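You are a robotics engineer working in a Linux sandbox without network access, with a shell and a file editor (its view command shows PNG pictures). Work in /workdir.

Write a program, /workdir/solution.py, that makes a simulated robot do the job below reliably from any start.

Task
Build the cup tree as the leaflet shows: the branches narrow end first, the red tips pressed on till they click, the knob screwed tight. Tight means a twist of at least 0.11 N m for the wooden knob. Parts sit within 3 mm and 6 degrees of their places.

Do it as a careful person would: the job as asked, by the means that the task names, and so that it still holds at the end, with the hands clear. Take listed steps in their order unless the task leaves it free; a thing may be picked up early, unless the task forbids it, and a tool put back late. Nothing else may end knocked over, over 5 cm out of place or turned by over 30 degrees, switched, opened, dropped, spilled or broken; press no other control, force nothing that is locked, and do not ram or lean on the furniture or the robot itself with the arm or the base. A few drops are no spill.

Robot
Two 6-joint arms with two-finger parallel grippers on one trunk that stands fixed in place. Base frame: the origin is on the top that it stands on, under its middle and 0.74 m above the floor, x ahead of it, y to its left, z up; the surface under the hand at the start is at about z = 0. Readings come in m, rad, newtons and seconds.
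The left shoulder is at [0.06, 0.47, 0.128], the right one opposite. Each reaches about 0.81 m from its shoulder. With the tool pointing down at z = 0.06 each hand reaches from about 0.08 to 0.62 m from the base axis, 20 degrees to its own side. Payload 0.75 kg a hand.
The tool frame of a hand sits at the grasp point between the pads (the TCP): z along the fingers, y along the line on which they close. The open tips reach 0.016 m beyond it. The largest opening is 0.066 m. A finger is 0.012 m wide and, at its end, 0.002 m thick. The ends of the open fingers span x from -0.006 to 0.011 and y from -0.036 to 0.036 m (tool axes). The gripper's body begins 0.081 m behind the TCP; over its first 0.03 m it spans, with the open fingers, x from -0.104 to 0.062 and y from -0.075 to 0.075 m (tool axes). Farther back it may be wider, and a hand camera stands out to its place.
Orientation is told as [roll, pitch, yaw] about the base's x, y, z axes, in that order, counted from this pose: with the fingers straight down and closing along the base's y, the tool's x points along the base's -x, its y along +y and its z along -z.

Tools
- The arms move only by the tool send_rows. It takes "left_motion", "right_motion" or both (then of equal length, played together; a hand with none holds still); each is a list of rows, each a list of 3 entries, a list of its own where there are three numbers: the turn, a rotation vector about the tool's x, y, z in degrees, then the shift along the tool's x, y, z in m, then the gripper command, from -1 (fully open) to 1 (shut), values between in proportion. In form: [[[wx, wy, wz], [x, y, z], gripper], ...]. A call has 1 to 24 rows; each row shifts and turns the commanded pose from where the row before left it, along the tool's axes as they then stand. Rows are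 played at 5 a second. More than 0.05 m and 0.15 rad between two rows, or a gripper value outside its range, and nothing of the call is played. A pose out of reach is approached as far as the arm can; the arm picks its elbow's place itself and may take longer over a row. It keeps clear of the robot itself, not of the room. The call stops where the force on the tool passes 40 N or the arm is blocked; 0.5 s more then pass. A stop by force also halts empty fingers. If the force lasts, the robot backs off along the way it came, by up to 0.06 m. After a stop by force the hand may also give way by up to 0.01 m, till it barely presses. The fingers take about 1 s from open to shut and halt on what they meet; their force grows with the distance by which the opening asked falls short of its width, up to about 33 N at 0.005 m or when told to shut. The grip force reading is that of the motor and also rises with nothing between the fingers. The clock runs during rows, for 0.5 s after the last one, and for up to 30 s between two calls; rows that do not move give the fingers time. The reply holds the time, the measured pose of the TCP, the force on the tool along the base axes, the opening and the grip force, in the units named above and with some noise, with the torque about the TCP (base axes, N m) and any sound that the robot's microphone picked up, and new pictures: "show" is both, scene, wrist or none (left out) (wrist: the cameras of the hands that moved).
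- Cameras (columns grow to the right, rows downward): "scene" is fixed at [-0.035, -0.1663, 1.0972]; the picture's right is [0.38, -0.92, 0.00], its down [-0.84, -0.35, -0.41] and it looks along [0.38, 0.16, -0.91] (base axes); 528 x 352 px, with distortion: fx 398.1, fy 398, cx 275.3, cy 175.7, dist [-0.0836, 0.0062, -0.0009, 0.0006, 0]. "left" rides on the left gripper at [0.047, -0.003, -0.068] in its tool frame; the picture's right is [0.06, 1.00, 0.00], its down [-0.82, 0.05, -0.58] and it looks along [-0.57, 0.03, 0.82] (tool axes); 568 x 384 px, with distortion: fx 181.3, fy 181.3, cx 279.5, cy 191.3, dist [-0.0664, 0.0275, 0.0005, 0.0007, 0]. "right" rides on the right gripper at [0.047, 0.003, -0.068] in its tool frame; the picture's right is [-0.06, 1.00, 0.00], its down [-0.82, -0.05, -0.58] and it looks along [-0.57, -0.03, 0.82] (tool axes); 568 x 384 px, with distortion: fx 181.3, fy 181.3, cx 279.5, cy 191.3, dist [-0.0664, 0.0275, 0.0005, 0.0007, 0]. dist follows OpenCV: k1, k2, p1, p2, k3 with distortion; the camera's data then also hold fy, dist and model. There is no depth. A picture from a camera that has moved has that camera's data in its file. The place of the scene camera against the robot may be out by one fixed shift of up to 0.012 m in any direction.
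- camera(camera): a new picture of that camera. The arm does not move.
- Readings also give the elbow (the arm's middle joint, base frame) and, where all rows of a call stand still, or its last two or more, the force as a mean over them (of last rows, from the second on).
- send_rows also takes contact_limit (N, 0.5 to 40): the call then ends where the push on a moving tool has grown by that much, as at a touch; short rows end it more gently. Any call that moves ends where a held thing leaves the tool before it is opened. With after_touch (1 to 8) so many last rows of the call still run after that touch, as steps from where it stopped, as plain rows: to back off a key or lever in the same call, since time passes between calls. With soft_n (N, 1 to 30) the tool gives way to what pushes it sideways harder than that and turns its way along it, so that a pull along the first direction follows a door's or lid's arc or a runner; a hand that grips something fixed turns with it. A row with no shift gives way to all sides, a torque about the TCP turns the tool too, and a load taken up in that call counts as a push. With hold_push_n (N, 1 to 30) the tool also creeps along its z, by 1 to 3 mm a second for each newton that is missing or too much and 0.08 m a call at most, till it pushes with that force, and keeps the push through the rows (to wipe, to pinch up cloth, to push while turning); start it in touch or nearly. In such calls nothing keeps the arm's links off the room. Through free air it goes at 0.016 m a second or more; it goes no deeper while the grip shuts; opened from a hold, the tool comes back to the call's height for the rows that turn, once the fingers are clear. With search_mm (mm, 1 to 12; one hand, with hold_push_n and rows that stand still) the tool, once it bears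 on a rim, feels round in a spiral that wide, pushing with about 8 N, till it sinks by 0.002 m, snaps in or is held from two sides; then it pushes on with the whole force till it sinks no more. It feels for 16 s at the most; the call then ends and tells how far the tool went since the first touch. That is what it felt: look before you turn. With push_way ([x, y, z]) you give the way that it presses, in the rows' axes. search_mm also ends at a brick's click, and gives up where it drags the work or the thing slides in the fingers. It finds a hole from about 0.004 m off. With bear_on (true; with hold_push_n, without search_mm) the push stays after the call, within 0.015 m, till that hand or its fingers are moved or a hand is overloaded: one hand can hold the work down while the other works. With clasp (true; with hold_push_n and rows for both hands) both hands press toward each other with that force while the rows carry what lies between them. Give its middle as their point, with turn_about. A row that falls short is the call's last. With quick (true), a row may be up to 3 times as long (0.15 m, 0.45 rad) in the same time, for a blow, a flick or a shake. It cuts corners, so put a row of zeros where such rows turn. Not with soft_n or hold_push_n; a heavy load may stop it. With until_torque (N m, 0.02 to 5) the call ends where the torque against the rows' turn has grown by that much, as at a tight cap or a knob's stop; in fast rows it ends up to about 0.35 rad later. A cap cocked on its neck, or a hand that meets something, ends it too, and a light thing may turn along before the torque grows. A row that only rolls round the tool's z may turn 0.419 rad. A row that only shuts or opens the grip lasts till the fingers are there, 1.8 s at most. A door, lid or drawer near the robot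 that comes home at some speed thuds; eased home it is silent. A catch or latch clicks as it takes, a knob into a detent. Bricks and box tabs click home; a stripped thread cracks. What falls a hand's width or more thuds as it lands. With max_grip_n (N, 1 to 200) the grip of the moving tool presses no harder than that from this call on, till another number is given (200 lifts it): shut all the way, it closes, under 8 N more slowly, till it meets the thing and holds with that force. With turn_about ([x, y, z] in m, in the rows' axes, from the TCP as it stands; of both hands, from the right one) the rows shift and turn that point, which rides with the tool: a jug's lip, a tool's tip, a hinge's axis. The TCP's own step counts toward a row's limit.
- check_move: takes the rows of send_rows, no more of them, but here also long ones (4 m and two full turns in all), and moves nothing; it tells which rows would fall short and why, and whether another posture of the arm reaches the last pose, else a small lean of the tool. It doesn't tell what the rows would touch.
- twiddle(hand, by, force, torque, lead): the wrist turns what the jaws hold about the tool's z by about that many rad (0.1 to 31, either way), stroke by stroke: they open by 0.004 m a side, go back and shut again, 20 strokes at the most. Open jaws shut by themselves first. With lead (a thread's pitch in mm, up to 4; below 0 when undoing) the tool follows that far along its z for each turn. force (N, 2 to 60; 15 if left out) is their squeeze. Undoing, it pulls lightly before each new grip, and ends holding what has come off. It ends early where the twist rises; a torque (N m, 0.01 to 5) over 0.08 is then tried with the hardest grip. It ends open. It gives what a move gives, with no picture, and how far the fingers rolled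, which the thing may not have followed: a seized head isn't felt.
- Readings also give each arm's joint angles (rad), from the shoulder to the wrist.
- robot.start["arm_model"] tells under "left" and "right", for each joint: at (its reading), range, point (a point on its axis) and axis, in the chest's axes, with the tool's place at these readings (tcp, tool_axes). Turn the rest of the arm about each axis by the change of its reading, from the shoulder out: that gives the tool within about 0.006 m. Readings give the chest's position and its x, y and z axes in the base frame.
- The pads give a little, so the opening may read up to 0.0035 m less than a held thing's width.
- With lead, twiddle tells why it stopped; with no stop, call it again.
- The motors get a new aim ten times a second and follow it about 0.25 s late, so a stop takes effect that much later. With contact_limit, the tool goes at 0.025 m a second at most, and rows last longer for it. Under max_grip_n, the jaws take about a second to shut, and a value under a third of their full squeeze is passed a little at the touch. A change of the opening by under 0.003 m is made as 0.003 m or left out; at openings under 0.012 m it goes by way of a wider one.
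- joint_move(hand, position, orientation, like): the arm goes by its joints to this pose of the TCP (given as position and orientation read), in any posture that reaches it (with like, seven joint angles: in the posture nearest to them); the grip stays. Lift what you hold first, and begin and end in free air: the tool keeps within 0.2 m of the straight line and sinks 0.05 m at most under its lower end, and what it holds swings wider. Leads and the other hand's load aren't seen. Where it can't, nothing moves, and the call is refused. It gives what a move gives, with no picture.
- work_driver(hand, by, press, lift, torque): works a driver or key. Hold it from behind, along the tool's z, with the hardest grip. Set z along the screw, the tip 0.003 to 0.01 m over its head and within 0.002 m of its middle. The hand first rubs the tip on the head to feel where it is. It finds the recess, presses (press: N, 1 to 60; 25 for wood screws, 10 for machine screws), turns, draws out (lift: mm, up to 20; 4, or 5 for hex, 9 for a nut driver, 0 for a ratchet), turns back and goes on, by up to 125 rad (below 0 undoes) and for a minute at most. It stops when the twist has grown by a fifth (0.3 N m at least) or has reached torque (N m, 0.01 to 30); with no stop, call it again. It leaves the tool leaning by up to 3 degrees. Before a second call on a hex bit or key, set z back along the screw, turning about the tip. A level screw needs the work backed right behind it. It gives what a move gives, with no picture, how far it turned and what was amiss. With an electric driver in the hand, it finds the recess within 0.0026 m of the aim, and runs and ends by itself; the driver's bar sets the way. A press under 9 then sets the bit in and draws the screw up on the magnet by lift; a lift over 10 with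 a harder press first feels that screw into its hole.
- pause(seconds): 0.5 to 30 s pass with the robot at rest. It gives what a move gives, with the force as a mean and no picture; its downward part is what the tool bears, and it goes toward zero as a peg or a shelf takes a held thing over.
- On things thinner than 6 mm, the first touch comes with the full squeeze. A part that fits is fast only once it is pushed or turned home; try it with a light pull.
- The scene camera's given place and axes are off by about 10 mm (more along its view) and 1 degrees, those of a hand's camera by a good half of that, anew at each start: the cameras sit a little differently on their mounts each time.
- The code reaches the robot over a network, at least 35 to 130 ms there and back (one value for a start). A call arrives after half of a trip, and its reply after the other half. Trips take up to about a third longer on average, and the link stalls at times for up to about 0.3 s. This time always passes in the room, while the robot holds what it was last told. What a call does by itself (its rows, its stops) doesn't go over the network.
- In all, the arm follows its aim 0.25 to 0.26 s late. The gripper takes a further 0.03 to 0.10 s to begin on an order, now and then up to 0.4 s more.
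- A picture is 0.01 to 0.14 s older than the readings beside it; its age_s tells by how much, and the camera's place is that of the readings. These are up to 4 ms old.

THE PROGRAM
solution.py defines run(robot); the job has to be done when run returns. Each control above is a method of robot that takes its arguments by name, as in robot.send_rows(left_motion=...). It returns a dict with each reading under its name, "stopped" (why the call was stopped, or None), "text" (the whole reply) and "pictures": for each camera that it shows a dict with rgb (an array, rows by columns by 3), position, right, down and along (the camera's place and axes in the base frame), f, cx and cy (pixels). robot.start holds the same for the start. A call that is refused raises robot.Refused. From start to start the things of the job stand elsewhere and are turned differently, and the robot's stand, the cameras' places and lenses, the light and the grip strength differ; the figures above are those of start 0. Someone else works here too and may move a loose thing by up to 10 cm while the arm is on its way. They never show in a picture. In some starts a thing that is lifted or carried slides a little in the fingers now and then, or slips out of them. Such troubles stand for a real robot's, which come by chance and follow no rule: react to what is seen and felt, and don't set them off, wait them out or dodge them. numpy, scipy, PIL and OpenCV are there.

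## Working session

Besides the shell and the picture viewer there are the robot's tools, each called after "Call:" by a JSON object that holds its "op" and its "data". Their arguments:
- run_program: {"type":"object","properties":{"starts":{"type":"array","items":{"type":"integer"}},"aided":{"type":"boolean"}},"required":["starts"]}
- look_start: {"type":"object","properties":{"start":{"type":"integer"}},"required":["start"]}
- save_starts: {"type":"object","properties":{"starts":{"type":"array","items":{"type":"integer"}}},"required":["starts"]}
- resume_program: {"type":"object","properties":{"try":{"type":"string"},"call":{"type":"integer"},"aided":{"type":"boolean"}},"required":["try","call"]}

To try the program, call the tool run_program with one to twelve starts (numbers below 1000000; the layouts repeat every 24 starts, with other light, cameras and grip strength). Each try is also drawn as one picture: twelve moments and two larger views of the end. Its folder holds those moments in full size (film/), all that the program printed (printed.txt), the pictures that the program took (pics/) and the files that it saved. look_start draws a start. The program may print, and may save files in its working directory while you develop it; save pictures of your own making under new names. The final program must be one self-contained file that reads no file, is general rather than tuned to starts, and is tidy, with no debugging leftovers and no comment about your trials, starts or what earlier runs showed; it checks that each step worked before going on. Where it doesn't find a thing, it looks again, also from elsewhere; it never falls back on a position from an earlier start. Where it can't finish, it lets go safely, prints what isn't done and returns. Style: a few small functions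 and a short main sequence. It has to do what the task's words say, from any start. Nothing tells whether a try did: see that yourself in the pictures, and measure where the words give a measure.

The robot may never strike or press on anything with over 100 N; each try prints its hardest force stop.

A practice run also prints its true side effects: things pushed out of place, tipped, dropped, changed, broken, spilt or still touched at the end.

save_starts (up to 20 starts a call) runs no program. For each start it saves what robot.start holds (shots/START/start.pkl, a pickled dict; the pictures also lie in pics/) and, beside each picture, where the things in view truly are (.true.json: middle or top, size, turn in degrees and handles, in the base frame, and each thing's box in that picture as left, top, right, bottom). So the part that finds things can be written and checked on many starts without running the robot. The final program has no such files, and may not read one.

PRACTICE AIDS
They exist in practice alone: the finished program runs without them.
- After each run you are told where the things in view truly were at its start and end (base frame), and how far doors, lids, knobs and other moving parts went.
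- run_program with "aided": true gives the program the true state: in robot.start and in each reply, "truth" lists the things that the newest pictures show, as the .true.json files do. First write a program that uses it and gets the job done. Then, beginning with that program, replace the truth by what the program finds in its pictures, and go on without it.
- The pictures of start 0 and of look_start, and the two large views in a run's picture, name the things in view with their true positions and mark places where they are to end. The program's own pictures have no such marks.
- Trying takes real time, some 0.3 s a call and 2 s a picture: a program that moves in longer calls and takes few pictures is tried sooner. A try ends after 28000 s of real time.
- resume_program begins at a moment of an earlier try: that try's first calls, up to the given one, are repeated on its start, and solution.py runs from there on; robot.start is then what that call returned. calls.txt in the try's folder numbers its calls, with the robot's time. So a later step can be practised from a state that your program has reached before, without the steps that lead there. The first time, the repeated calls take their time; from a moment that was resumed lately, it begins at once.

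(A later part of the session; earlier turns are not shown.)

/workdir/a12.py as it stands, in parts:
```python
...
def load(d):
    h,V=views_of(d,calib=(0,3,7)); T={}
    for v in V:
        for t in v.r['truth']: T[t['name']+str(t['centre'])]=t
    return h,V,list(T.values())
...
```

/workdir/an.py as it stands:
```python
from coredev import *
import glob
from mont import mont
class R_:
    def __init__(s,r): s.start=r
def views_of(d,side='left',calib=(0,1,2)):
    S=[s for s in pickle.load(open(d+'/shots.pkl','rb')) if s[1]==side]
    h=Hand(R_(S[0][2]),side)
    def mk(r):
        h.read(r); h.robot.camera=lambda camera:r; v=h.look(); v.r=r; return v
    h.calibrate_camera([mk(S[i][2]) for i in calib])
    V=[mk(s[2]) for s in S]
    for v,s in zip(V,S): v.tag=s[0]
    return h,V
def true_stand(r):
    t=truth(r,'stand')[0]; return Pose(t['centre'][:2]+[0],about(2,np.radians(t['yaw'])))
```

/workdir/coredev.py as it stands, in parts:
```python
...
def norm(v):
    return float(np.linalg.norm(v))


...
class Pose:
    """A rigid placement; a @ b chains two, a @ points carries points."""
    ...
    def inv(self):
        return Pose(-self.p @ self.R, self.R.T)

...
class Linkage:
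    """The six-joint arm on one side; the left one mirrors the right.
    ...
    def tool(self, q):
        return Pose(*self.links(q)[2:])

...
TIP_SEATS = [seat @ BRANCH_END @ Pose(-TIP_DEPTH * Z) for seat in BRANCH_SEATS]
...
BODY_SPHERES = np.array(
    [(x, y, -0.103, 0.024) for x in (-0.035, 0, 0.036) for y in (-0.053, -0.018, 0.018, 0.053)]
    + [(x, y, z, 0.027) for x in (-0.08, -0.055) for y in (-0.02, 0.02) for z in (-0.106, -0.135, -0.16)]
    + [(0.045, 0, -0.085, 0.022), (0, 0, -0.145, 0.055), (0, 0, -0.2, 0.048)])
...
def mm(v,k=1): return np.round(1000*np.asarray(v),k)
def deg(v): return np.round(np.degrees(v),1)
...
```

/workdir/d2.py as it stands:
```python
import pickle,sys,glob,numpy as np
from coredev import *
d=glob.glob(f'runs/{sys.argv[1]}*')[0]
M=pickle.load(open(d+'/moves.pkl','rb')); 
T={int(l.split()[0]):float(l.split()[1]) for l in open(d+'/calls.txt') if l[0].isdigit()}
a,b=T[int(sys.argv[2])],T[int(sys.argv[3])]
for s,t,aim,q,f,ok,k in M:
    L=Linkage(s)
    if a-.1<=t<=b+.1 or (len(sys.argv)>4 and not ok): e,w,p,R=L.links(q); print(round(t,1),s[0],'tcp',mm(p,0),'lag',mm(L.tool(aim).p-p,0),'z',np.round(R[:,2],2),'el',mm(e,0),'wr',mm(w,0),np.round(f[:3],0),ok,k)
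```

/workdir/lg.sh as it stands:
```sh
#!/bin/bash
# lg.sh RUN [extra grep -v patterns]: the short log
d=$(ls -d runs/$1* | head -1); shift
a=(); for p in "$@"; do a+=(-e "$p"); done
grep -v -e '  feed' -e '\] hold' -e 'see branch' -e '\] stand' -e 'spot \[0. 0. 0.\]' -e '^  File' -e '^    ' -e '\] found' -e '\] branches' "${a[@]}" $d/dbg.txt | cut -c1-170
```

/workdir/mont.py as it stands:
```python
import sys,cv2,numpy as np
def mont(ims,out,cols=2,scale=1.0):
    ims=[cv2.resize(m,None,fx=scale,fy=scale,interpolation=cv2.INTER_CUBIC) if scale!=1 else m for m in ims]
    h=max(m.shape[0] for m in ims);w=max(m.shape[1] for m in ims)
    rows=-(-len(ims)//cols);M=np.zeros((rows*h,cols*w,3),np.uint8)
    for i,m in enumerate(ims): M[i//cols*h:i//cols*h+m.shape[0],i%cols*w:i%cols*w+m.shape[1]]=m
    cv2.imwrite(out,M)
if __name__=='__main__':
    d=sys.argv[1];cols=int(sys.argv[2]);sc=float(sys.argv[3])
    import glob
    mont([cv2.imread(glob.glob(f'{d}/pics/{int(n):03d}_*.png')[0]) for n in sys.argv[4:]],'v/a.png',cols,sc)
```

Call:
{"op": "run_program", "data": {"starts": [108,110,111,113,115,116,117,118,119,122]}}

```text
start 108: the program ran to its end; ended at 1073 s after 648 calls; force stops 0; side effects: none; picture: runs/041_start108/film.png
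truly, at the start (base frame, m): cup tree stand middle [0.141, 0.156, 0.106], turned -180.0 degrees; steel branch middle [0.295, 0.339, 0.051], turned -89.0 degrees; steel branch middle [0.341, 0.339, 0.051], turned -89.0 degrees; steel branch middle [0.387, 0.34, 0.051], turned -89.0 degrees; steel branch middle [0.433, 0.34, 0.051], turned -89.0 degrees; red tip cap middle [0.37, 0.063, 0.01], turned 24.0 degrees; red tip cap middle [0.446, 0.113, 0.01], turned -42.0 degrees; red tip cap middle [0.524, 0.269, 0.01], turned 36.0 degrees; red tip cap middle [0.305, 0.274, 0.01], turned -3.0 degrees; wooden knob middle [0.468, 0.025, 0.018], turned -122.0 degrees; wooden branch holder middle [0.364, 0.339, 0.012], turned 1.0 degrees; white rack base middle [0.375, -0.5, 0.02], turned -90.0 degrees; long bright tube middle [0.31, -0.23, 0.022], turned -90.0 degrees; long bright tube middle [0.279, -0.23, 0.022], turned -90.0 degrees; long bright tube middle [0.341, -0.23, 0.022], turned -90.0 degrees; long bright tube middle [0.248, -0.23, 0.022], turned -90.0 degrees
truly, at the end (base frame, m): cup tree stand middle [0.133, 0.167, 0.106], turned 157.0 degrees; steel branch middle [0.152, 0.213, 0.171], turned 10.0 degrees; steel branch middle [0.087, 0.186, 0.116], turned 85.0 degrees; steel branch middle [0.113, 0.121, 0.171], turned 171.0 degrees; steel branch middle [0.179, 0.147, 0.116], turned -99.0 degrees; red tip cap middle [0.207, 0.135, 0.145], turned 62.0 degrees; red tip cap middle [0.058, 0.198, 0.145], turned 174.0 degrees; red tip cap middle [0.101, 0.092, 0.2], turned -33.0 degrees; red tip cap middle [0.164, 0.242, 0.2], turned 153.0 degrees; wooden knob middle [0.133, 0.167, 0.218], turned -25.0 degrees; white rack base middle [0.375, -0.5, 0.02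], turned -90.0 degrees; wooden branch holder middle [0.357, 0.34, 0.012], turned 0.0 degrees; long bright tube middle [0.31, -0.23, 0.022], turned -90.0 degrees; long bright tube middle [0.279, -0.23, 0.022], turned -90.0 degrees; long bright tube middle [0.341, -0.23, 0.022], turned -90.0 degrees; long bright tube middle [0.248, -0.23, 0.022], turned -90.0 degrees
Trouble: the stand is not where it should be
Trouble: the stand is not where it should be
The cup tree is built.

start 110: the program ran to its end; ended at 1422 s after 874 calls; force stops 0; side effects: none; picture: runs/041_start110/film.png
truly, at the start (base frame, m): cup tree stand middle [0.367, 0.032, 0.106], turned -83.0 degrees; steel branch middle [0.272, 0.252, 0.051], turned -92.0 degrees; steel branch middle [0.318, 0.251, 0.051], turned -92.0 degrees; steel branch middle [0.364, 0.249, 0.051], turned -92.0 degrees; steel branch middle [0.41, 0.247, 0.051], turned -92.0 degrees; red tip cap middle [0.264, 0.071, 0.01], turned 105.0 degrees; red tip cap middle [0.211, 0.078, 0.01], turned 128.0 degrees; red tip cap middle [0.124, -0.069, 0.01], turned 7.0 degrees; red tip cap middle [0.374, -0.097, 0.01], turned -66.0 degrees; wooden knob middle [0.418, 0.165, 0.018], turned -123.0 degrees; wooden branch holder middle [0.341, 0.25, 0.012], turned -2.0 degrees; long bright tube middle [0.291, -0.28, 0.022], turned -90.0 degrees; long bright tube middle [0.26, -0.28, 0.022], turned -90.0 degrees; long bright tube middle [0.322, -0.28, 0.022], turned -90.0 degrees; long bright tube middle [0.229, -0.28, 0.022], turned -90.0 degrees; long bright tube middle [0.198, -0.28, 0.022], turned -90.0 degrees
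truly, at the end (base frame, m): cup tree stand middle [0.33, 0.105, 0.106], turned -137.0 degrees; steel branch middle [0.364, 0.068, 0.171], turned -103.0 degrees; steel branch middle [0.367, 0.139, 0.116], turned -14.0 degrees; steel branch middle [0.294, 0.071, 0.116], turned 150.0 degrees; steel branch middle [0.296, 0.141, 0.171], turned 63.0 degrees; red tip cap middle [0.39, 0.16, 0.145], turned 119.0 degrees; red tip cap middle [0.385, 0.045, 0.2], turned 96.0 degrees; red tip cap middle [0.271, 0.049, 0.145], turned -40.0 degrees; red tip cap middle [0.274, 0.164, 0.2], turned 179.0 degrees; wooden knob middle [0.33, 0.105, 0.218], turned -31.0 degrees; white rack base middle [0.325, -0.55, 0.02], turned -90.0 degrees; long bright tube middle [0.291, -0.28, 0.022], turned -90.0 degrees; long bright tube middle [0.322, -0.28, 0.022], turned -90.0 degrees; long bright tube middle [0.26, -0.28, 0.022], turned -90.0 degrees; long bright tube middle [0.229, -0.28, 0.022], turned -90.0 degrees; black side rail middle [0.38, -0.29, 0.017], turned 0.0 degrees
Trouble: the stand is not where it should be
Trouble: there is no place to put the red tip down
The cup tree is built.

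start 111: the program ran to its end; ended at 1184 s after 678 calls; force stops 0; side effects: none; picture: runs/041_start111/film.png
truly, at the start (base frame, m): cup tree stand middle [0.237, 0.073, 0.106], turned 56.0 degrees; steel branch middle [0.23, 0.325, 0.051], turned -107.0 degrees; steel branch middle [0.274, 0.311, 0.051], turned -107.0 degrees; steel branch middle [0.318, 0.298, 0.051], turned -107.0 degrees; steel branch middle [0.362, 0.284, 0.051], turned -107.0 degrees; red tip cap middle [0.075, -0.008, 0.01], turned 111.0 degrees; red tip cap middle [0.341, -0.083, 0.01], turned 98.0 degrees; red tip cap middle [0.155, -0.127, 0.01], turned -45.0 degrees; red tip cap middle [0.361, 0.0, 0.01], turned 91.0 degrees; wooden knob middle [0.39, -0.123, 0.018], turned 171.0 degrees; wooden branch holder middle [0.296, 0.304, 0.012], turned -17.0 degrees; leaflet middle [0.575, 0.271, 0.133], turned -77.0 degrees; long bright tube middle [0.291, -0.28, 0.022], turned -90.0 degrees; long bright tube middle [0.26, -0.28, 0.022], turned -90.0 degrees; long bright tube middle [0.322, -0.28, 0.022], turned -90.0 degrees; long bright tube middle [0.229, -0.28, 0.022], turned -90.0 degrees
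truly, at the end (base frame, m): cup tree stand middle [0.23, 0.084, 0.106], turned 40.0 degrees; steel branch middle [0.199, 0.123, 0.171], turned 56.0 degrees; steel branch middle [0.269, 0.116, 0.116], turned -37.0 degrees; steel branch middle [0.262, 0.046, 0.171], turned -123.0 degrees; steel branch middle [0.192, 0.053, 0.116], turned 129.0 degrees; red tip cap middle [0.293, 0.135, 0.145], turned -43.0 degrees; red tip cap middle [0.178, 0.147, 0.2], turned 90.0 degrees; red tip cap middle [0.168, 0.033, 0.145], turned -97.0 degrees; red tip cap middle [0.282, 0.022, 0.2], turned -164.0 degrees; wooden knob middle [0.23, 0.084, 0.218], turned -38.0 degrees; white rack base middle [0.325, -0.55, 0.02], turned -90.0 degrees; wooden branch holder middle [0.292, 0.306, 0.012], turned -17.0 degrees; long bright tube middle [0.291, -0.28, 0.022], turned -90.0 degrees; long bright tube middle [0.322, -0.28, 0.022], turned -90.0 degrees; long bright tube middle [0.26, -0.28, 0.022], turned -90.0 degrees; long bright tube middle [0.229, -0.28, 0.022], turned -90.0 degrees
The cup tree is built.

start 113: the program ran to its end; ended at 1054 s after 619 calls; force stops 0; side effects: none; picture: runs/041_start113/film.png
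truly, at the start (base frame, m): cup tree stand middle [0.223, 0.118, 0.106], turned -98.0 degrees; steel branch middle [0.172, 0.355, 0.051], turned -110.0 degrees; steel branch middle [0.215, 0.339, 0.051], turned -110.0 degrees; steel branch middle [0.259, 0.323, 0.051], turned -110.0 degrees; steel branch middle [0.302, 0.307, 0.051], turned -110.0 degrees; red tip cap middle [0.209, 0.015, 0.01], turned -171.0 degrees; red tip cap middle [0.094, 0.14, 0.01], turned -112.0 degrees; red tip cap middle [0.435, 0.162, 0.01], turned -24.0 degrees; red tip cap middle [0.261, -0.014, 0.01], turned -177.0 degrees; wooden knob middle [0.371, 0.023, 0.018], turned -65.0 degrees; wooden branch holder middle [0.237, 0.331, 0.012], turned -20.0 degrees; white rack base middle [0.275, -0.55, 0.02], turned -90.0 degrees; long bright tube middle [0.272, -0.28, 0.022], turned -90.0 degrees; leaflet middle [0.578, 0.276, 0.133], turned -89.0 degrees; black side rail middle [0.33, -0.29, 0.017], turned 0.0 degrees; long bright tube middle [0.241, -0.28, 0.022], turned -90.0 degrees
truly, at the end (base frame, m): cup tree stand middle [0.225, 0.128, 0.106], turned -128.0 degrees; steel branch middle [0.195, 0.088, 0.116], turned 86.0 degrees; steel branch middle [0.265, 0.098, 0.171], turned -161.0 degrees; steel branch middle [0.185, 0.158, 0.171], turned 56.0 degrees; steel branch middle [0.256, 0.167, 0.116], turned -39.0 degrees; red tip cap middle [0.161, 0.177, 0.2], turned 113.0 degrees; red tip cap middle [0.289, 0.079, 0.2], turned -138.0 degrees; red tip cap middle [0.176, 0.064, 0.145], turned -116.0 degrees; red tip cap middle [0.275, 0.192, 0.145], turned -152.0 degrees; wooden knob middle [0.225, 0.128, 0.218], turned 3.0 degrees; white rack base middle [0.275, -0.55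, 0.02], turned -90.0 degrees; wooden branch holder middle [0.233, 0.334, 0.012], turned -20.0 degrees; long bright tube middle [0.272, -0.28, 0.022], turned -90.0 degrees; black side rail middle [0.33, -0.29, 0.017], turned 0.0 degrees; long bright tube middle [0.241, -0.28, 0.022], turned -90.0 degrees; teal locking strip middle [0.382, -0.315, 0.007], turned 0.0 degrees
The cup tree is built.

start 115: the program ran to its end; ended at 973 s after 579 calls; force stops 1, the hardest at 40 N; side effects: none; picture: runs/041_start115/film.png
truly, at the start (base frame, m): cup tree stand middle [0.249, 0.205, 0.106], turned 86.0 degrees; steel branch middle [0.184, 0.346, 0.051], turned -72.0 degrees; steel branch middle [0.228, 0.36, 0.051], turned -72.0 degrees; steel branch middle [0.272, 0.374, 0.051], turned -72.0 degrees; steel branch middle [0.316, 0.388, 0.051], turned -72.0 degrees; red tip cap middle [0.451, 0.092, 0.01], turned 166.0 degrees; red tip cap middle [0.203, 0.1, 0.01], turned 170.0 degrees; red tip cap middle [0.384, 0.201, 0.01], turned -152.0 degrees; red tip cap middle [0.298, -0.071, 0.01], turned 9.0 degrees; wooden knob middle [0.369, 0.102, 0.018], turned 21.0 degrees; white rack base middle [0.325, -0.5, 0.02], turned -90.0 degrees; wooden branch holder middle [0.25, 0.367, 0.012], turned 18.0 degrees; long bright tube middle [0.291, -0.23, 0.022], turned -90.0 degrees; long bright tube middle [0.322, -0.23, 0.022], turned -90.0 degrees; long bright tube middle [0.26, -0.23, 0.022], turned -90.0 degrees; long bright tube middle [0.229, -0.23, 0.022], turned -90.0 degrees
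truly, at the end (base frame, m): cup tree stand middle [0.248, 0.206, 0.106], turned 85.0 degrees; steel branch middle [0.297, 0.201, 0.171], turned -115.0 degrees; steel branch middle [0.198, 0.21, 0.171], turned 86.0 degrees; steel branch middle [0.243, 0.156, 0.116], turned -154.0 degrees; steel branch middle [0.252, 0.255, 0.116], turned 15.0 degrees; red tip cap middle [0.24, 0.125, 0.145], turned 166.0 degrees; red tip cap middle [0.167, 0.213, 0.2], turned 69.0 degrees; red tip cap middle [0.328, 0.198, 0.2], turned -60.0 degrees; red tip cap middle [0.254, 0.286, 0.145], turned 163.0 degrees; wooden knob middle [0.248, 0.206, 0.218], turned 157.0 degrees; white rack base middle [0.325, -0.5, 0.02], turned -90.0 degrees; wooden branch holder middle [0.242, 0.371, 0.012], turned 18.0 degrees; long bright tube middle [0.291, -0.23, 0.022], turned -90.0 degrees; long bright tube middle [0.322, -0.23, 0.022], turned -90.0 degrees; long bright tube middle [0.26, -0.23, 0.022], turned -90.0 degrees; long bright tube middle [0.229, -0.23, 0.022], turned -90.0 degrees
The cup tree is built.

start 116: the program ran to its end; ended at 1505 s after 871 calls; force stops 1, the hardest at 56 N; side effects: none; picture: runs/041_start116/film.png
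truly, at the start (base frame, m): cup tree stand middle [0.298, 0.125, 0.106], turned 11.0 degrees; steel branch middle [0.199, 0.284, 0.051], turned -104.0 degrees; steel branch middle [0.244, 0.273, 0.051], turned -104.0 degrees; steel branch middle [0.289, 0.262, 0.051], turned -104.0 degrees; steel branch middle [0.333, 0.251, 0.051], turned -104.0 degrees; red tip cap middle [0.164, 0.108, 0.01], turned 179.0 degrees; red tip cap middle [0.244, -0.041, 0.01], turned -176.0 degrees; red tip cap middle [0.314, -0.117, 0.01], turned -169.0 degrees; red tip cap middle [0.317, -0.003, 0.01], turned 80.0 degrees; wooden knob middle [0.549, -0.115, 0.018], turned -30.0 degrees; wooden branch holder middle [0.266, 0.267, 0.012], turned -14.0 degrees; white rack base middle [0.325, -0.55, 0.02], turned -90.0 degrees; long bright tube middle [0.291, -0.28, 0.022], turned -90.0 degrees; long bright tube middle [0.322, -0.28, 0.022], turned -90.0 degrees; long bright tube middle [0.26, -0.28, 0.022], turned -90.0 degrees; long bright tube middle [0.229, -0.28, 0.022], turned -90.0 degrees
truly, at the end (base frame, m): cup tree stand middle [0.295, 0.133, 0.106], turned -141.0 degrees; steel branch middle [0.263, 0.171, 0.171], turned 72.0 degrees; steel branch middle [0.333, 0.164, 0.116], turned -32.0 degrees; steel branch middle [0.326, 0.094, 0.171], turned -124.0 degrees; steel branch middle [0.256, 0.101, 0.116], turned 143.0 degrees; red tip cap middle [0.346, 0.07, 0.2], turned 94.0 degrees; red tip cap middle [0.231, 0.082, 0.145], turned 89.0 degrees; red tip cap middle [0.357, 0.185, 0.145], turned -63.0 degrees; red tip cap middle [0.243, 0.195, 0.2], turned -61.0 degrees; wooden knob middle [0.549, -0.115, 0.018], turned -30.0 degrees; white rack base middle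 [0.325, -0.55, 0.02], turned -90.0 degrees; long bright tube middle [0.291, -0.28, 0.022], turned -90.0 degrees; long bright tube middle [0.322, -0.28, 0.022], turned -90.0 degrees; long bright tube middle [0.26, -0.28, 0.022], turned -90.0 degrees; long bright tube middle [0.229, -0.28, 0.022], turned -90.0 degrees; black side rail middle [0.38, -0.29, 0.017], turned 0.0 degrees
Trouble: the red tip does not go on
Trouble: the left hand was stopped
Trouble: neither hand can get at the knob
Trouble: neither hand can get at the knob
Trouble: the knob is not where it was
Trouble: neither hand can get at the knob
Trouble: neither hand can get at the knob
Trouble: neither hand can get at the knob
Trouble: neither hand can get at the knob
Trouble: neither hand can get at the knob
Not done: the knob not tight

start 117: the program ran to its end; ended at 1129 s after 663 calls; force stops 0; side effects: none; picture: runs/041_start117/film.png
truly, at the start (base frame, m): cup tree stand middle [0.277, 0.152, 0.106], turned 56.0 degrees; steel branch middle [0.142, 0.312, 0.051], turned -96.0 degrees; steel branch middle [0.188, 0.307, 0.051], turned -96.0 degrees; steel branch middle [0.233, 0.302, 0.051], turned -96.0 degrees; steel branch middle [0.279, 0.296, 0.051], turned -96.0 degrees; red tip cap middle [0.482, 0.142, 0.01], turned 2.0 degrees; red tip cap middle [0.232, -0.104, 0.01], turned 163.0 degrees; red tip cap middle [0.39, 0.028, 0.01], turned -164.0 degrees; red tip cap middle [0.42, -0.1, 0.01], turned 58.0 degrees; wooden knob middle [0.359, -0.029, 0.018], turned 13.0 degrees; white rack base middle [0.325, -0.55, 0.02], turned -90.0 degrees; wooden branch holder middle [0.21, 0.304, 0.012], turned -6.0 degrees; long bright tube middle [0.291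, -0.28, 0.022], turned -90.0 degrees; long bright tube middle [0.322, -0.28, 0.022], turned -90.0 degrees; long bright tube middle [0.26, -0.28, 0.022], turned -90.0 degrees; long bright tube middle [0.229, -0.28, 0.022], turned -90.0 degrees
truly, at the end (base frame, m): cup tree stand middle [0.279, 0.157, 0.106], turned -38.0 degrees; steel branch middle [0.248, 0.118, 0.171], turned 137.0 degrees; steel branch middle [0.31, 0.196, 0.171], turned -42.0 degrees; steel branch middle [0.24, 0.188, 0.116], turned 88.0 degrees; steel branch middle [0.319, 0.126, 0.116], turned -108.0 degrees; red tip cap middle [0.228, 0.094, 0.2], turned -68.0 degrees; red tip cap middle [0.343, 0.107, 0.145], turned -156.0 degrees; red tip cap middle [0.215, 0.207, 0.145], turned 53.0 degrees; red tip cap middle [0.33, 0.22, 0.2], turned -176.0 degrees; wooden knob middle [0.279, 0.157, 0.218], turned 135.0 degrees; white rack base middle [0.325, -0.55, 0.02], turned -90.0 degrees; long bright tube middle [0.291, -0.28, 0.022], turned -90.0 degrees; long bright tube middle [0.322, -0.28, 0.022], turned -90.0 degrees; long bright tube middle [0.26, -0.28, 0.022], turned -90.0 degrees; wooden branch holder middle [0.207, 0.31, 0.012], turned -8.0 degrees; long bright tube middle [0.229, -0.28, 0.022], turned -90.0 degrees
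The cup tree is built.

start 118: the program ran to its end; ended at 1046 s after 611 calls; force stops 0; side effects: none; picture: runs/041_start118/film.png
truly, at the start (base frame, m): cup tree stand middle [0.331, 0.221, 0.106], turned -4.0 degrees; steel branch middle [0.201, 0.381, 0.051], turned -76.0 degrees; steel branch middle [0.245, 0.392, 0.051], turned -76.0 degrees; steel branch middle [0.29, 0.404, 0.051], turned -76.0 degrees; steel branch middle [0.335, 0.415, 0.051], turned -76.0 degrees; red tip cap middle [0.176, 0.013, 0.01], turned -33.0 degrees; red tip cap middle [0.216, 0.182, 0.01], turned -27.0 degrees; red tip cap middle [0.463, 0.257, 0.01], turned 35.0 degrees; red tip cap middle [0.408, 0.041, 0.01], turned 159.0 degrees; wooden knob middle [0.333, 0.084, 0.018], turned -150.0 degrees; white rack base middle [0.325, -0.45, 0.02], turned -90.0 degrees; wooden branch holder middle [0.268, 0.398, 0.012], turned 14.0 degrees; black side rail middle [0.38, -0.71, 0.017], turned 0.0 degrees; leaflet middle [0.629, -0.45, 0.133], turned -90.0 degrees; wooden tube cradle middle [0.26, -0.72, 0.011], turned -90.0 degrees; leaflet middle [0.594, 0.186, 0.133], turned -92.0 degrees
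truly, at the end (base frame, m): cup tree stand middle [0.33, 0.223, 0.106], turned 124.0 degrees; steel branch middle [0.302, 0.265, 0.116], turned 176.0 degrees; steel branch middle [0.371, 0.251, 0.171], turned -39.0 degrees; steel branch middle [0.288, 0.195, 0.171], turned 144.0 degrees; steel branch middle [0.357, 0.182, 0.116], turned -132.0 degrees; red tip cap middle [0.285, 0.291, 0.145], turned -174.0 degrees; red tip cap middle [0.263, 0.177, 0.2], turned -67.0 degrees; red tip cap middle [0.397, 0.269, 0.2], turned 147.0 degrees; red tip cap middle [0.374, 0.155, 0.145], turned 109.0 degrees; wooden knob middle [0.33, 0.223, 0.218], turned 3.0 degrees; white rack base middle [0.325, -0.45, 0.02], turned -90.0 degrees; wooden branch holder middle [0.258, 0.399, 0.012], turned 14.0 degrees; black side rail middle [0.38, -0.71, 0.017], turned 0.0 degrees; leaflet middle [0.629, -0.45, 0.133], turned -90.0 degrees; wooden tube cradle middle [0.26, -0.72, 0.011], turned -90.0 degrees; long bright tube middle [0.291, -0.18, 0.022], turned -90.0 degrees
The cup tree is built.

start 119: the program ran to its end; ended at 1051 s after 602 calls; force stops 0; side effects: none; picture: runs/041_start119/film.png
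truly, at the start (base frame, m): cup tree stand middle [0.163, 0.059, 0.106], turned -13.0 degrees; steel branch middle [0.247, 0.254, 0.051], turned -103.0 degrees; steel branch middle [0.292, 0.244, 0.051], turned -103.0 degrees; steel branch middle [0.337, 0.234, 0.051], turned -103.0 degrees; steel branch middle [0.382, 0.224, 0.051], turned -103.0 degrees; red tip cap middle [0.496, 0.077, 0.01], turned 52.0 degrees; red tip cap middle [0.191, 0.231, 0.01], turned -27.0 degrees; red tip cap middle [0.306, -0.141, 0.01], turned -124.0 degrees; red tip cap middle [0.405, 0.046, 0.01], turned -98.0 degrees; wooden knob middle [0.344, -0.035, 0.018], turned 31.0 degrees; wooden branch holder middle [0.314, 0.239, 0.012], turned -13.0 degrees; white rack base middle [0.325, -0.55, 0.02], turned -90.0 degrees; long bright tube middle [0.291, -0.28, 0.022], turned -90.0 degrees; long bright tube middle [0.322, -0.28, 0.022], turned -90.0 degrees; long bright tube middle [0.26, -0.28, 0.022], turned -90.0 degrees; long bright tube middle [0.229, -0.28, 0.022], turned -90.0 degrees
truly, at the end (base frame, m): cup tree stand middle [0.16, 0.07, 0.106], turned 38.0 degrees; steel branch middle [0.191, 0.031, 0.171], turned -108.0 degrees; steel branch middle [0.2, 0.101, 0.116], turned -40.0 degrees; steel branch middle [0.129, 0.109, 0.171], turned 58.0 degrees; steel branch middle [0.121, 0.039, 0.116], turned 140.0 degrees; red tip cap middle [0.21, 0.006, 0.2], turned 42.0 degrees; red tip cap middle [0.225, 0.119, 0.145], turned 31.0 degrees; red tip cap middle [0.11, 0.133, 0.2], turned 115.0 degrees; red tip cap middle [0.096, 0.021, 0.145], turned 168.0 degrees; wooden knob middle [0.16, 0.07, 0.218], turned 140.0 degrees; white rack base middle [0.325, -0.55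, 0.02], turned -90.0 degrees; long bright tube middle [0.291, -0.28, 0.022], turned -90.0 degrees; long bright tube middle [0.322, -0.28, 0.022], turned -90.0 degrees; long bright tube middle [0.26, -0.28, 0.022], turned -90.0 degrees; long bright tube middle [0.229, -0.28, 0.022], turned -90.0 degrees; black side rail middle [0.38, -0.29, 0.017], turned 0.0 degrees
The cup tree is built.

start 122: the program ran to its end; ended at 1336 s after 740 calls; force stops 1, the hardest at 40 N; side effects: none; picture: runs/041_start122/film.png
truly, at the start (base frame, m): cup tree stand middle [0.335, 0.124, 0.106], turned -5.0 degrees; steel branch middle [0.345, 0.338, 0.051], turned -76.0 degrees; steel branch middle [0.39, 0.349, 0.051], turned -76.0 degrees; steel branch middle [0.435, 0.36, 0.051], turned -76.0 degrees; steel branch middle [0.479, 0.371, 0.051], turned -76.0 degrees; red tip cap middle [0.203, 0.226, 0.01], turned 169.0 degrees; red tip cap middle [0.332, -0.039, 0.01], turned -72.0 degrees; red tip cap middle [0.235, 0.164, 0.01], turned -87.0 degrees; red tip cap middle [0.146, 0.078, 0.01], turned 138.0 degrees; wooden knob middle [0.408, -0.009, 0.018], turned -123.0 degrees; white rack base middle [0.325, -0.5, 0.02], turned -90.0 degrees; wooden branch holder middle [0.412, 0.354, 0.012], turned 14.0 degrees; long bright tube middle [0.291, -0.23, 0.022], turned -90.0 degrees; long bright tube middle [0.322, -0.23, 0.022], turned -90.0 degrees; long bright tube middle [0.26, -0.23, 0.022], turned -90.0 degrees; long bright tube middle [0.229, -0.23, 0.022], turned -90.0 degrees
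truly, at the end (base frame, m): cup tree stand middle [0.327, 0.126, 0.106], turned -20.0 degrees; steel branch middle [0.344, 0.173, 0.171], turned 14.0 degrees; steel branch middle [0.311, 0.079, 0.171], turned -165.0 degrees; steel branch middle [0.28, 0.143, 0.116], turned 103.0 degrees; steel branch middle [0.374, 0.11, 0.116], turned -87.0 degrees; red tip cap middle [0.3, 0.05, 0.2], turned 163.0 degrees; red tip cap middle [0.251, 0.154, 0.145], turned 86.0 degrees; red tip cap middle [0.355, 0.202, 0.2], turned 7.0 degrees; red tip cap middle [0.404, 0.099, 0.145], turned -137.0 degrees; wooden knob middle [0.327, 0.126, 0.218], turned 67.0 degrees; white rack base middle [0.325, -0.5, 0.02], turned -90.0 degrees; wooden branch holder middle [0.403, 0.355, 0.012], turned 14.0 degrees; long bright tube middle [0.291, -0.23, 0.022], turned -90.0 degrees; long bright tube middle [0.322, -0.23, 0.022], turned -90.0 degrees; long bright tube middle [0.26, -0.23, 0.022], turned -90.0 degrees; long bright tube middle [0.229, -0.23, 0.022], turned -90.0 degrees
Trouble: the branch is not in its socket
Trouble: there is no place to put the red tip down
The cup tree is built.
```

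```bash
cd /workdir && cp solution.py good_dev_041.py; for s in 108 110 122; do echo == $s; grep -B5 'Trouble' runs/041_start$s/dbg.txt | grep -v -e colour -e feed | cut -c1-170; done; echo; grep -h NOTE runs/041*/dbg.txt | grep -v -e "heard: snap'" -e 'torque grew' | cut -c1-200
```

```text
== 108
[569]    NOTE send_rows ['stopped in row 14 (left hand): the torque grew by the amount asked; the commanded pose is now the measured one']
[569] stroke False [ 1.9  0.1 -0.6] [ 2.7 -4.9  4.1] -0.24 1.34 0.0323
[577] twists [0.   0.06 0.19 0.18 0.22 0.45 0.25 0.43 0.43] 1.22
[602] locate 0.28 [683.9  30.1   0. ] 42.2
[602] Trouble: the stand is not where it should be
[624] locate 0.25 [672.5  34.    0. ] 43.3
[624] Trouble: the stand is not where it should be
== 110
[23] found [('bra', 0.271, 0.25), ('bra', 0.317, 0.248), ('bra', 0.363, 0.247), ('bra', 0.409, 0.244), ('red', 0.262, 0.068), ('red', 0.208, 0.077), ('red', 0.121, -0.07)
[26] stand 0.61 415 [-2.1  2.   0.3] [ 0.  -0.4  0.7]
[33] lifted [ 0.   3.9 12.7] 24.0 [-12.   19.1 -17.7] 0.0213 angle 0.0 shift [ 25. 115.   0.] [1.   0.56 0.87 0.14 1.48 2.57]
[37] expect [345.6  92.7   0. ] -80.9
[38] locate 0.12 [346.2 109.4   0. ] -79.6
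[38] Trouble: the stand is not where it should be
--
[450] bring left 35.0
[455] see red tip 0.79 66 [-0.6  3.2 -1.4]
[457] see red tip 0.73 66 [0.6 0.  0.3]
[462] grip 0.0167 spin 40.0 2.23
[465] hold 0.62 0.83 0.83 1 [13.  -0.  14.4] [-0.   0.   0.1] 31.7
[465] Trouble: there is no place to put the red tip down
== 122
[207] stand 0.66 278 [-1.8  1.3 -0.6] [ 0.  -0.3  0.1]
[207] branch 2 0.73 75 foot [ 0.1 -0.1 -3.5] end [-0.6 -0.1 86.5]
[210] hold 0.77 0.77 0.78 2 [ 9.   0.5 21.2] [ 0.3 -0.  -0.3] 25.1
[210] stand 0.63 258 [ 1.5 -0.8 -0.1] [-0.1 -0.4 -1.6]
[210] branch 2 0.47 133 foot [ 0.  -0.2 -0.2] end [-0.3 -1.8 89.8]
[210] Trouble: the branch is not in its socket
--
[383] bring left 50.0
[388] see red tip 0.79 66 [ 2.8  3.  -1.6]
[390] see red tip 0.73 66 [ 0.1 -0.7  0.9]
[395] grip 0.0165 spin 330.0 1.6
[398] hold 0.67 0.78 0.79 1 [12.7  0.2 15. ] [-0.   0.   0.2] 41.9
[398] Trouble: there is no place to put the red tip down

[671]    NOTE send_rows ['stopped in row 2 (left hand): the force on the tool passed its limit at 56 N (the readings are from after the stop); the commanded pose is now the measured one']
```

```bash
cd /workdir && ./lg.sh 041_start116 '\] crept' '  press' '\] see red' '\] grip' '\] spot' colour '\] yaws' | sed -e 's/  */ /g' | cut -c1-120 | sed -n '18,200p' | awk '{printf "%s | ", $0} END {print ""}'; grep found runs/041_start116/dbg.txt | tail -8 | cut -c1-200
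```

```text
[208] branch 0 0.7 74 foot [ 0.1 0.2 -3.7] end [-1.3 -0.3 86.3] | [211] branch 0 0.7 109 foot [ 0. 0.3 -4.1] end [-1.6 -0.5 85.8] | [225] peck [ 5. -2.1 -10.7] | [231] tip 0 0.74 66 [ 0.2 -1.1 -1.5] | [234] tip 0 0.74 57 [ 0.1 -1.8 -0.4] | [247] NOTE send_rows ['heard: snap'] | [248] CLICK 0 35 | [249] tip 0 0.75 66 [-0. -2. -2.5] | [249] handy {1: 2.31, 3: 2.31} | [267] branch 1 0.74 75 foot [ 0.1 -0.1 -0.5] end [ 0.1 0.4 89.5] | [270] branch 1 0.76 128 foot [ 0.2 -0.4 0.6] end [ 0.4 0.7 90.6] | [279] peck [ 0.4 -1. -11.1] | [285] tip 1 0.78 61 [-0.5 1.2 -0.8] | [289] tip 1 0.77 57 [-1.3 0.8 -1.2] | [304] NOTE send_rows ['heard: snap'] | [305] CLICK 1 40 | [306] tip 1 0.77 63 [-0.5 0.9 -1.9] | [306] handy {3: 2.31} | [306] bring right 20.0 | [325] calibrated 9 [ 0. -3. 1. 89. -2. -27.] [274.6 136.8 0. ] 132.0 | [325] helper -0.0 [ 81.4 -468.9 128. ] | [369] branch 3 0.68 75 foot [ 0.2 -0.3 -2.6] end [-0.3 0.8 87.4] | [372] branch 3 0.66 131 foot [ 0.3 -0.2 -1.5] end [ 0.3 0.5 88.5] | [382] peck [-0.5 -0.4 0. ] | [390] peck [-1.3 -0.8 0.1] | [399] peck [-1.2 0.3 0.2] | [401] branch 3 0.66 174 foot [ 0.2 -0.1 1.8] end [ 1.9 0.8 91.8] | [403] branch 3 0.65 217 foot [ 0.1 -0.1 2.6] end [ 2.1 0.6 92.6] | [413] peck [-0.9 0. -3.7] | [423] peck [-2.5 -0.7 -3.7] | [436] peck [-1.7 -0.9 -3.6] | [438] branch 3 0.63 247 foot [0.1 0. 3.5] end [ 1.9 0.3 93.5] | [440] branch 3 0.63 307 foot [ 0.2 -0. 2.6] end [ 1.5 0.1 92.6] | [450] peck [-1.6 -1.3 -4. ] | [462] peck [-0.7 -0.1 -4.1] | [473] peck [-0.7 0.6 -3.6] | [475] branch 3 0.64 351 foot [0.2 0. 2.7] end [ 1.4 -0.1 92.7] | [477] branch 3 0.62 403 foot [0.2 0. 1.8] end [ 0.7 -0.3 91.8] | [486] peck [-0.9 0.3 -2.4] | [497] peck [-2. -0.1 -2.7] | [507] peck [-0.9 -0.6 -3.2] | [509] Trouble: the red tip does not go on |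 [534] locate 0.59 [296.5 137.5 0. ] 130.8 | [534] tree [0.57, 0.53, 0.64, 0.61] | [534] handy {3: 2.31} | [563] branch 3 0.72 75 foot [ 0.2 0.1 -2.2] end [-0.6 -0.2 87.8] | [565] branch 3 0.72 130 foot [ 0.3 0.1 -0.2] end [ 0.6 -0. 89.8] | [577] peck [ -0.1 0.4 -12. ] | [583] tip 3 0.79 66 [-1.2 0.3 0.3] | [585] tip 3 0.81 57 [-1.2 1.5 0.6] | [594] NOTE send_rows ['heard: snap'] | [595] CLICK 3 25 | [596] tip 3 0.77 66 [-0.3 0.4 -0.5] | [606] lifted [-1.4 2.3 10.8] 18.0 [ -3.9 5.9 -16.5] 0.0213 angle 90.0 shift [0. 0. 0.] [ 0.96 0.16 1.44 0.06 1.53 -0.77] | [611] expect [295.2 138.4 0. ] -139.5 | [612] locate 0.47 [297.3 141.2 0. ] -138.0 | [612] handy {2: 2.31} | [633] branch 2 0.69 75 foot [ 0.1 0.6 -3.5] end [-0.6 -0.9 86.5] | [635] branch 2 0.63 124 foot [ 0. 0.4 -5.3] end [-1.6 -1.6 84.7] | [647] peck [-0.4 -0.5 -6.8] | [653] tip 2 0.78 66 [-0.3 -1.1 -1.1] | [655] tip 2 0.81 57 [ 0.1 -0.8 -0.4] | [666] NOTE send_rows ['heard: snap'] | [667] CLICK 2 40 | [668] tip 2 0.78 66 [ 0.5 -1.1 -2.2] | [671] NOTE send_rows ['stopped in row 2 (left hand): the force on the tool passed its limit at 56 N (the readings are fr | [671] Trouble: the left hand was stopped | [700] locate 0.57 [297.8 140.5 0. ] -139.1 | [700] tree [0.51, 0.57, 0.54, 0.52] | [700] bring None 0.0 | [700] Trouble: neither hand can get at the knob | [723] locate 0.55 [297.8 140.4 0. ] -139.4 | [723] tree [0.53, 0.57, 0.49, 0.52] | [723] bring None 0.0 | [723] Trouble: neither hand can get at the knob | [745] locate 0.57 [297.3 140.3 0. ] -139.4 | [745] tree [0.56, 0.6, 0.53, 0.49] | [745] bring left 35.0 | [750] see knob 0.25 94 [ 6.9 17.2 0.2] | [750] Trouble: the knob is not where it was | [780] locate 0.54 [297.9 140.3 0. ] -139.7 | [780] tree [0.51, 0.56, 0.51, 0.5] | [780] bring None 0.0 | [780] Trouble: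 neither hand can get at the knob | [803] locate 0.54 [297.7 140.2 0. ] -139.9 | [803] tree [0.52, 0.56, 0.52, 0.53] | [803] bring None 0.0 | [803] Trouble: neither hand can get at the knob | [825] locate 0.56 [297.4 140.6 0. ] -139.9 | [825] tree [0.52, 0.58, 0.5, 0.52] | [825] bring None 0.0 | [825] Trouble: neither hand can get at the knob | [848] locate 0.55 [297.4 140.1 0. ] -140.2 | [848] tree [0.55, 0.54, 0.5, 0.47] | [848] bring None 0.0 | [848] Trouble: neither hand can get at the knob | [870] locate 0.54 [297.2 140.4 0. ] -140.3 | [870] tree [0.5, 0.55, 0.49, 0.52] | [870] bring None 0.0 | [870] Trouble: neither hand can get at the knob | 
[700] found [('kno', 0.337, 0.272)] [[0.51, 0.2], [0.56, -0.56]]
[723] found [('kno', 0.337, 0.271)] [[0.51, 0.2], [0.56, -0.55]]
[745] found [('kno', 0.332, 0.253)] [[0.51, 0.2], [0.56, -0.55]]
[780] found [('kno', 0.337, 0.271)] [[0.51, 0.21], [0.56, -0.55]]
[803] found [('kno', 0.337, 0.272)] [[0.51, 0.2], [0.56, -0.56]]
[825] found [('kno', 0.337, 0.271)] [[0.51, 0.2], [0.56, -0.55]]
[848] found [('kno', 0.337, 0.272)] [[0.51, 0.2], [0.56, -0.55]]
[870] found [('kno', 0.337, 0.271)] [[0.51, 0.2], [0.56, -0.55]]
```

```bash
cd /workdir && grep -m2 -e found -e calibrated runs/041_start116/dbg.txt | cut -c1-400; python3 d2.py 041_start116 667 673 | cut -c1-170; python3 d2.py 041_start110 30 38 | cut -c1-170; cat b2.py | head -30; cat c8.py | head -20
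```

```text
[23] calibrated 10 [ -0.   3.  -1. -69.  24. -13.] [301.6 133.2   0. ] 11.9
[23] found [('bra', 0.199, 0.29), ('bra', 0.244, 0.281), ('bra', 0.289, 0.27), ('bra', 0.334, 0.26), ('red', 0.322, 0.005), ('red', 0.166, 0.113), ('red', 0.25, -0.034), ('red', 0.322, -0.109), ('kno', 0.337, 0.248)] [[0.51, 0.2], [0.56, -0.55]]
1119.7 l tcp [382. 198. 187.] lag [-2.  2.  4.] z [-0.38 -0.37 -0.85] el [191. 405. 397.] wr [457. 272. 357.] [-8.  4. -3.] True {}
1121.5 l tcp [382. 199. 188.] lag [-2.  2.  3.] z [-0.38 -0.37 -0.85] el [191. 405. 397.] wr [457. 272. 357.] [-6.  2. -2.] True {}
1125.9 l tcp [189. 291. 104.] lag [ -8.   6. -10.] z [-0.01 -0.08 -1.  ] el [ 19. 521. 427.] wr [191. 308. 303.] [-6.  9. 20.] True {}
1127.1 l tcp [188. 291. 103.] lag [0. 0. 0.] z [-0.01 -0.09 -1.  ] el [ 18. 521. 427.] wr [190. 309. 302.] [-2.  2.  3.] False {}
1128.1 l tcp [188. 291. 103.] lag [0. 0. 0.] z [-0.01 -0.09 -1.  ] el [ 18. 521. 427.] wr [190. 309. 302.] [-2.  1.  1.] True {}
1129.4 l tcp [187. 292. 133.] lag [ 0. -1.  5.] z [-0.02 -0.08 -1.  ] el [ 11. 530. 424.] wr [191. 308. 332.] [ 2. -1. -6.] True {}
42.9 l tcp [331. -13. 190.] lag [-1.  1.  8.] z [ 0.01 -0.29 -0.96] el [170. 297. 355.] wr [329.  44. 381.] [ -8.  12. -10.] True {}
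43.6 l tcp [331. -10. 190.] lag [-1. -2. 14.] z [ 0.   -0.27 -0.96] el [171. 295. 353.] wr [331.  43. 383.] [-11.  18. -16.] True {}
44.4 l tcp [332. -10. 196.] lag [-1. -2. 14.] z [ 0.   -0.27 -0.96] el [172. 294. 352.] wr [331.  43. 388.] [-12.  18. -17.] True {}
45.1 l tcp [331. -10. 202.] lag [-1. -2. 13.] z [ 0.   -0.27 -0.96] el [172. 294. 352.] wr [331.  43. 395.] [-12.  19. -18.] True {}
49.7 l tcp [352.  98. 200.] lag [ 3.  5. 16.] z [-0.01 -0.27 -0.96] el [151. 372. 403.] wr [355. 153. 392.] [ 12. -16.  -1.] True {}
49.7 l tcp [352.  98. 200.] lag [ 3.  5. 16.] z [-0.01 -0.27 -0.96] el [151. 372. 403.] wr [355. 153. 392.] [ 12. -16.  -1.] True {}
51.6 l tcp [350.  96. 200.] lag [ 6.  8. -8.] z [ 0.01 -0.31 -0.95] el [144. 379. 408.] wr [347. 159. 389.] [ 5. -9. 12.] True {}
53.7 l tcp [346.  93. 200.] lag [ 9. 11. -8.] z [ 0.01 -0.32 -0.95] el [144. 378. 408.] wr [345. 157. 389.] [-0. -0. -1.] True {}
54.8 l tcp [353. 104. 217.] lag [ 2. -1.  5.] z [ 0.01 -0.29 -0.96] el [145. 380. 408.] wr [352. 162. 408.] [-4.  5. -6.] True {}
from an import *
def seen_of(d):
    S=pickle.load(open(d+'/shots.pkl','rb')); E=pickle.load(open(d+'/seen.pkl','rb')); out=[]
    for e in E:
        r=S[e['i']][2]; h=Hand(R_(S[0][2]),'left'); h.camera=Pose(*e['camera']); h.arm.offsets=e['offsets']; h.arm.bias=Pose(*e['bias'])
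        h.read(r); h.robot.camera=lambda camera:r; v=h.look(); v.r=r; v.e=e; v.h=h
        v.hold=e['part'] and Pose(*e['part'][1:]); v.stand=Pose(*e['stand']); out.append(v)
    return out
if __name__=='__main__':
  res=collections.defaultdict(list)
  for d in sorted(glob.glob('runs/025*')):
    for v in seen_of(d):
        k=v.e['k']; ts=true_stand(v.r)
        b=[t for t in truth(v.r,'steel branch') if t['centre'][2]>0.09]
        if not b: continue
        tc=(ts@SOCKETS[k]).inv@np.array(b[0]['centre'])
        ec=v.tool@v.hold@(0.045*Z); bl=placed(BRANCH.shape,v.tool@v.hold)
        o=[]
        def ev(name,p): e=(p@SOCKETS[k]).inv@ec-tc; res[name].append(e); o.append(f'{name} {mm(e)}')
        ev('arm',v.stand)
        for name,sz,st in (('z1.5',.0015,.008),('z.3',.0003,.008),('z0t0',.00005,.001)):
            f=Fit([(v,STAND,bl)],v.stand,v.stand@STAND_MIDDLE,freedom([0.003*X,0.003*Y,sz*Z],[st*X,st*Y,0.02*Z])); ev(name,f.pose)
        print(d[-2:],k,*o,'dz',mm(ec[2]-b[0]['centre'][2]))
  for n,e in res.items(): print(n,mm(np.mean(e,0)),mm(np.std(e,0)))
from an import *
import sys
def calibrated_views(d,lo,hi):
    S=pickle.load(open(d+'/shots.pkl','rb')); e=pickle.load(open(d+'/seen.pkl','rb'))[0]
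    h=Hand(R_(S[0][2]),'left'); h.camera=Pose(*e['camera']); h.arm.offsets=e['offsets']; h.arm.bias=Pose(*e['bias']); V=[]
    for tag,cam,r in S:
        if cam=='left' and lo<=int(tag.split('#')[1])<=hi:
            h.read(r); h.robot.camera=lambda camera:r; V.append(h.look()); V[-1].r=r
    return V
if __name__=='__main__':
    V=calibrated_views('runs/035_start1',308,336); print(len(V))
    C=Chart((0.3, 0.05), 0.45, 0.005); print(spot_stand(V[:5],C).p,spot_stand(V,C).p)
    print([(np.round(p.p,3),round(p.score,2)) for p in C.find(darkness(C.colours(V,.005)),disc(.065),disc(.085),.15,.05)])
    ims=[cv2.resize(v.rgb[...,::-1].astype(np.uint8),None,fx=.6,fy=.6) for v in V[:5]]
    V=calibrated_views('runs/035_start16',0,23); red=redness(TABLE.colours(V,.012)); print([(np.round(p.p,3),round(p.score,2)) for p in TABLE.find(red,disc(.009),disc(.022),.15,.016)])
    for p in ([.271,.083,.012],[.469,.047,.012],[.274,.125,.012]): print([ (round(redness(sample(tint(v),v.project(np.array(p)[None,None]))).item(),1),round(unit(v.pose.p-p)[2],2)) for v in V if v.shows(v.project(np.array([p])))[0]])
    m=np.nan_to_num(red)[170:300,190:320]; ims.append(cv2.resize(cv2.cvtColor((255*m).astype(np.uint8),cv2.COLOR_GRAY2BGR),ims[0].shape[1::-1]))
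    mont(ims,'v/a.png',3)
```

```bash
cd /workdir && grep found runs/041_start116/dbg.txt | sed -n 2p | cut -c1-200; cat > d3.py <<'E'
import pickle,sys,glob,numpy as np
from coredev import *
d='runs/041_start116'
M=pickle.load(open(d+'/moves.pkl','rb')); SE=pickle.load(open(d+'/seen.pkl','rb'))
e=SE[-1]
L=Linkage('left'); L.offsets=e['offsets']; L.bias=Pose(*e['bias']); st=Pose(*e['stand'])
print(mm(L.offsets),mm(st.p),deg(st.yaw))
for s,t,aim,q,f,ok,k in M:
    if 1121<t<1128:
        T=L.tool(q); print(t,mm(T.p),np.round(T.R[:,0],2),np.round(q,2),np.round(f,2))
        for k in range(4): print('   ',k,mm(T.inv@(st@TIP_SEATS[k]@(0.01*Z)),0), mm(np.min(np.linalg.norm(BODY_SPHERES[:,:3]-T.inv@(st@TIP_SEATS[k]@(0.01*Z)),axis=1)-BODY_SPHERES[:,3])))
E
python3 d3.py; ls runs/041_start116/film; python3 - <<'E'
import cv2,glob
from mont import mont
f=sorted(glob.glob('runs/041_start116/film/*.png'))
mont([cv2.imread(f[i]) for i in (0,2,4,6,7,8)],'v/a.png',2)
E
```

```text
[534] found [('red', 0.322, -0.109), ('kno', 0.189, 0.308)] [[0.51, 0.2], [0.56, -0.55]]
[ -0.2   2.8  -1.  -69.   23.5 -12.9] [297.4 141.5   0. ] -139.9
1121.5 [384.1 212.5 181.8] [-0.67 -0.56  0.48] [0.46 0.3  1.4  0.52 1.63 1.16] [-5.5   1.6  -1.5   0.06 -0.04 -0.01]
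    0 [152.  -0. 126.] 214.6
    1 [107. -81.  37.] 135.5
    2 [ 8.  1. 47.] 115.3
    3 [107.  83.  39.] 137.9
1125.9 [196.2 301.3 104.7] [-0.49  0.87 -0.03] [ 0.89 -0.41  2.4   0.07  1.09 -0.16] [-5.6   9.1  20.2  -2.87 -1.61 -0.22]
    0 [-206.  -70.  -34.] 126.1
    1 [-272.   27.  -86.] 166.3
    2 [-174.   91.  -33.] 111.9
    3 [-111.   -4.  -91.] 11.2
1127.1 [194.6 301.2 103.6] [-0.49  0.87 -0.04] [ 0.89 -0.41  2.41  0.07  1.08 -0.16] [-1.7   2.5   2.6  -0.64 -0.17  0.02]
    0 [-207.  -68.  -34.] 126.6
    1 [-273.   28.  -86.] 167.4
    2 [-175.   93.  -34.] 112.7
    3 [-113.   -3.  -92.] 12.3
00_0s.png
01_50s.png
02_110s.png
03_155s.png
04_244s.png
05_343s.png
06_527s.png
07_728s.png
08_899s.png
09_1052s.png
10_1294s.png
11_1505s.png
```

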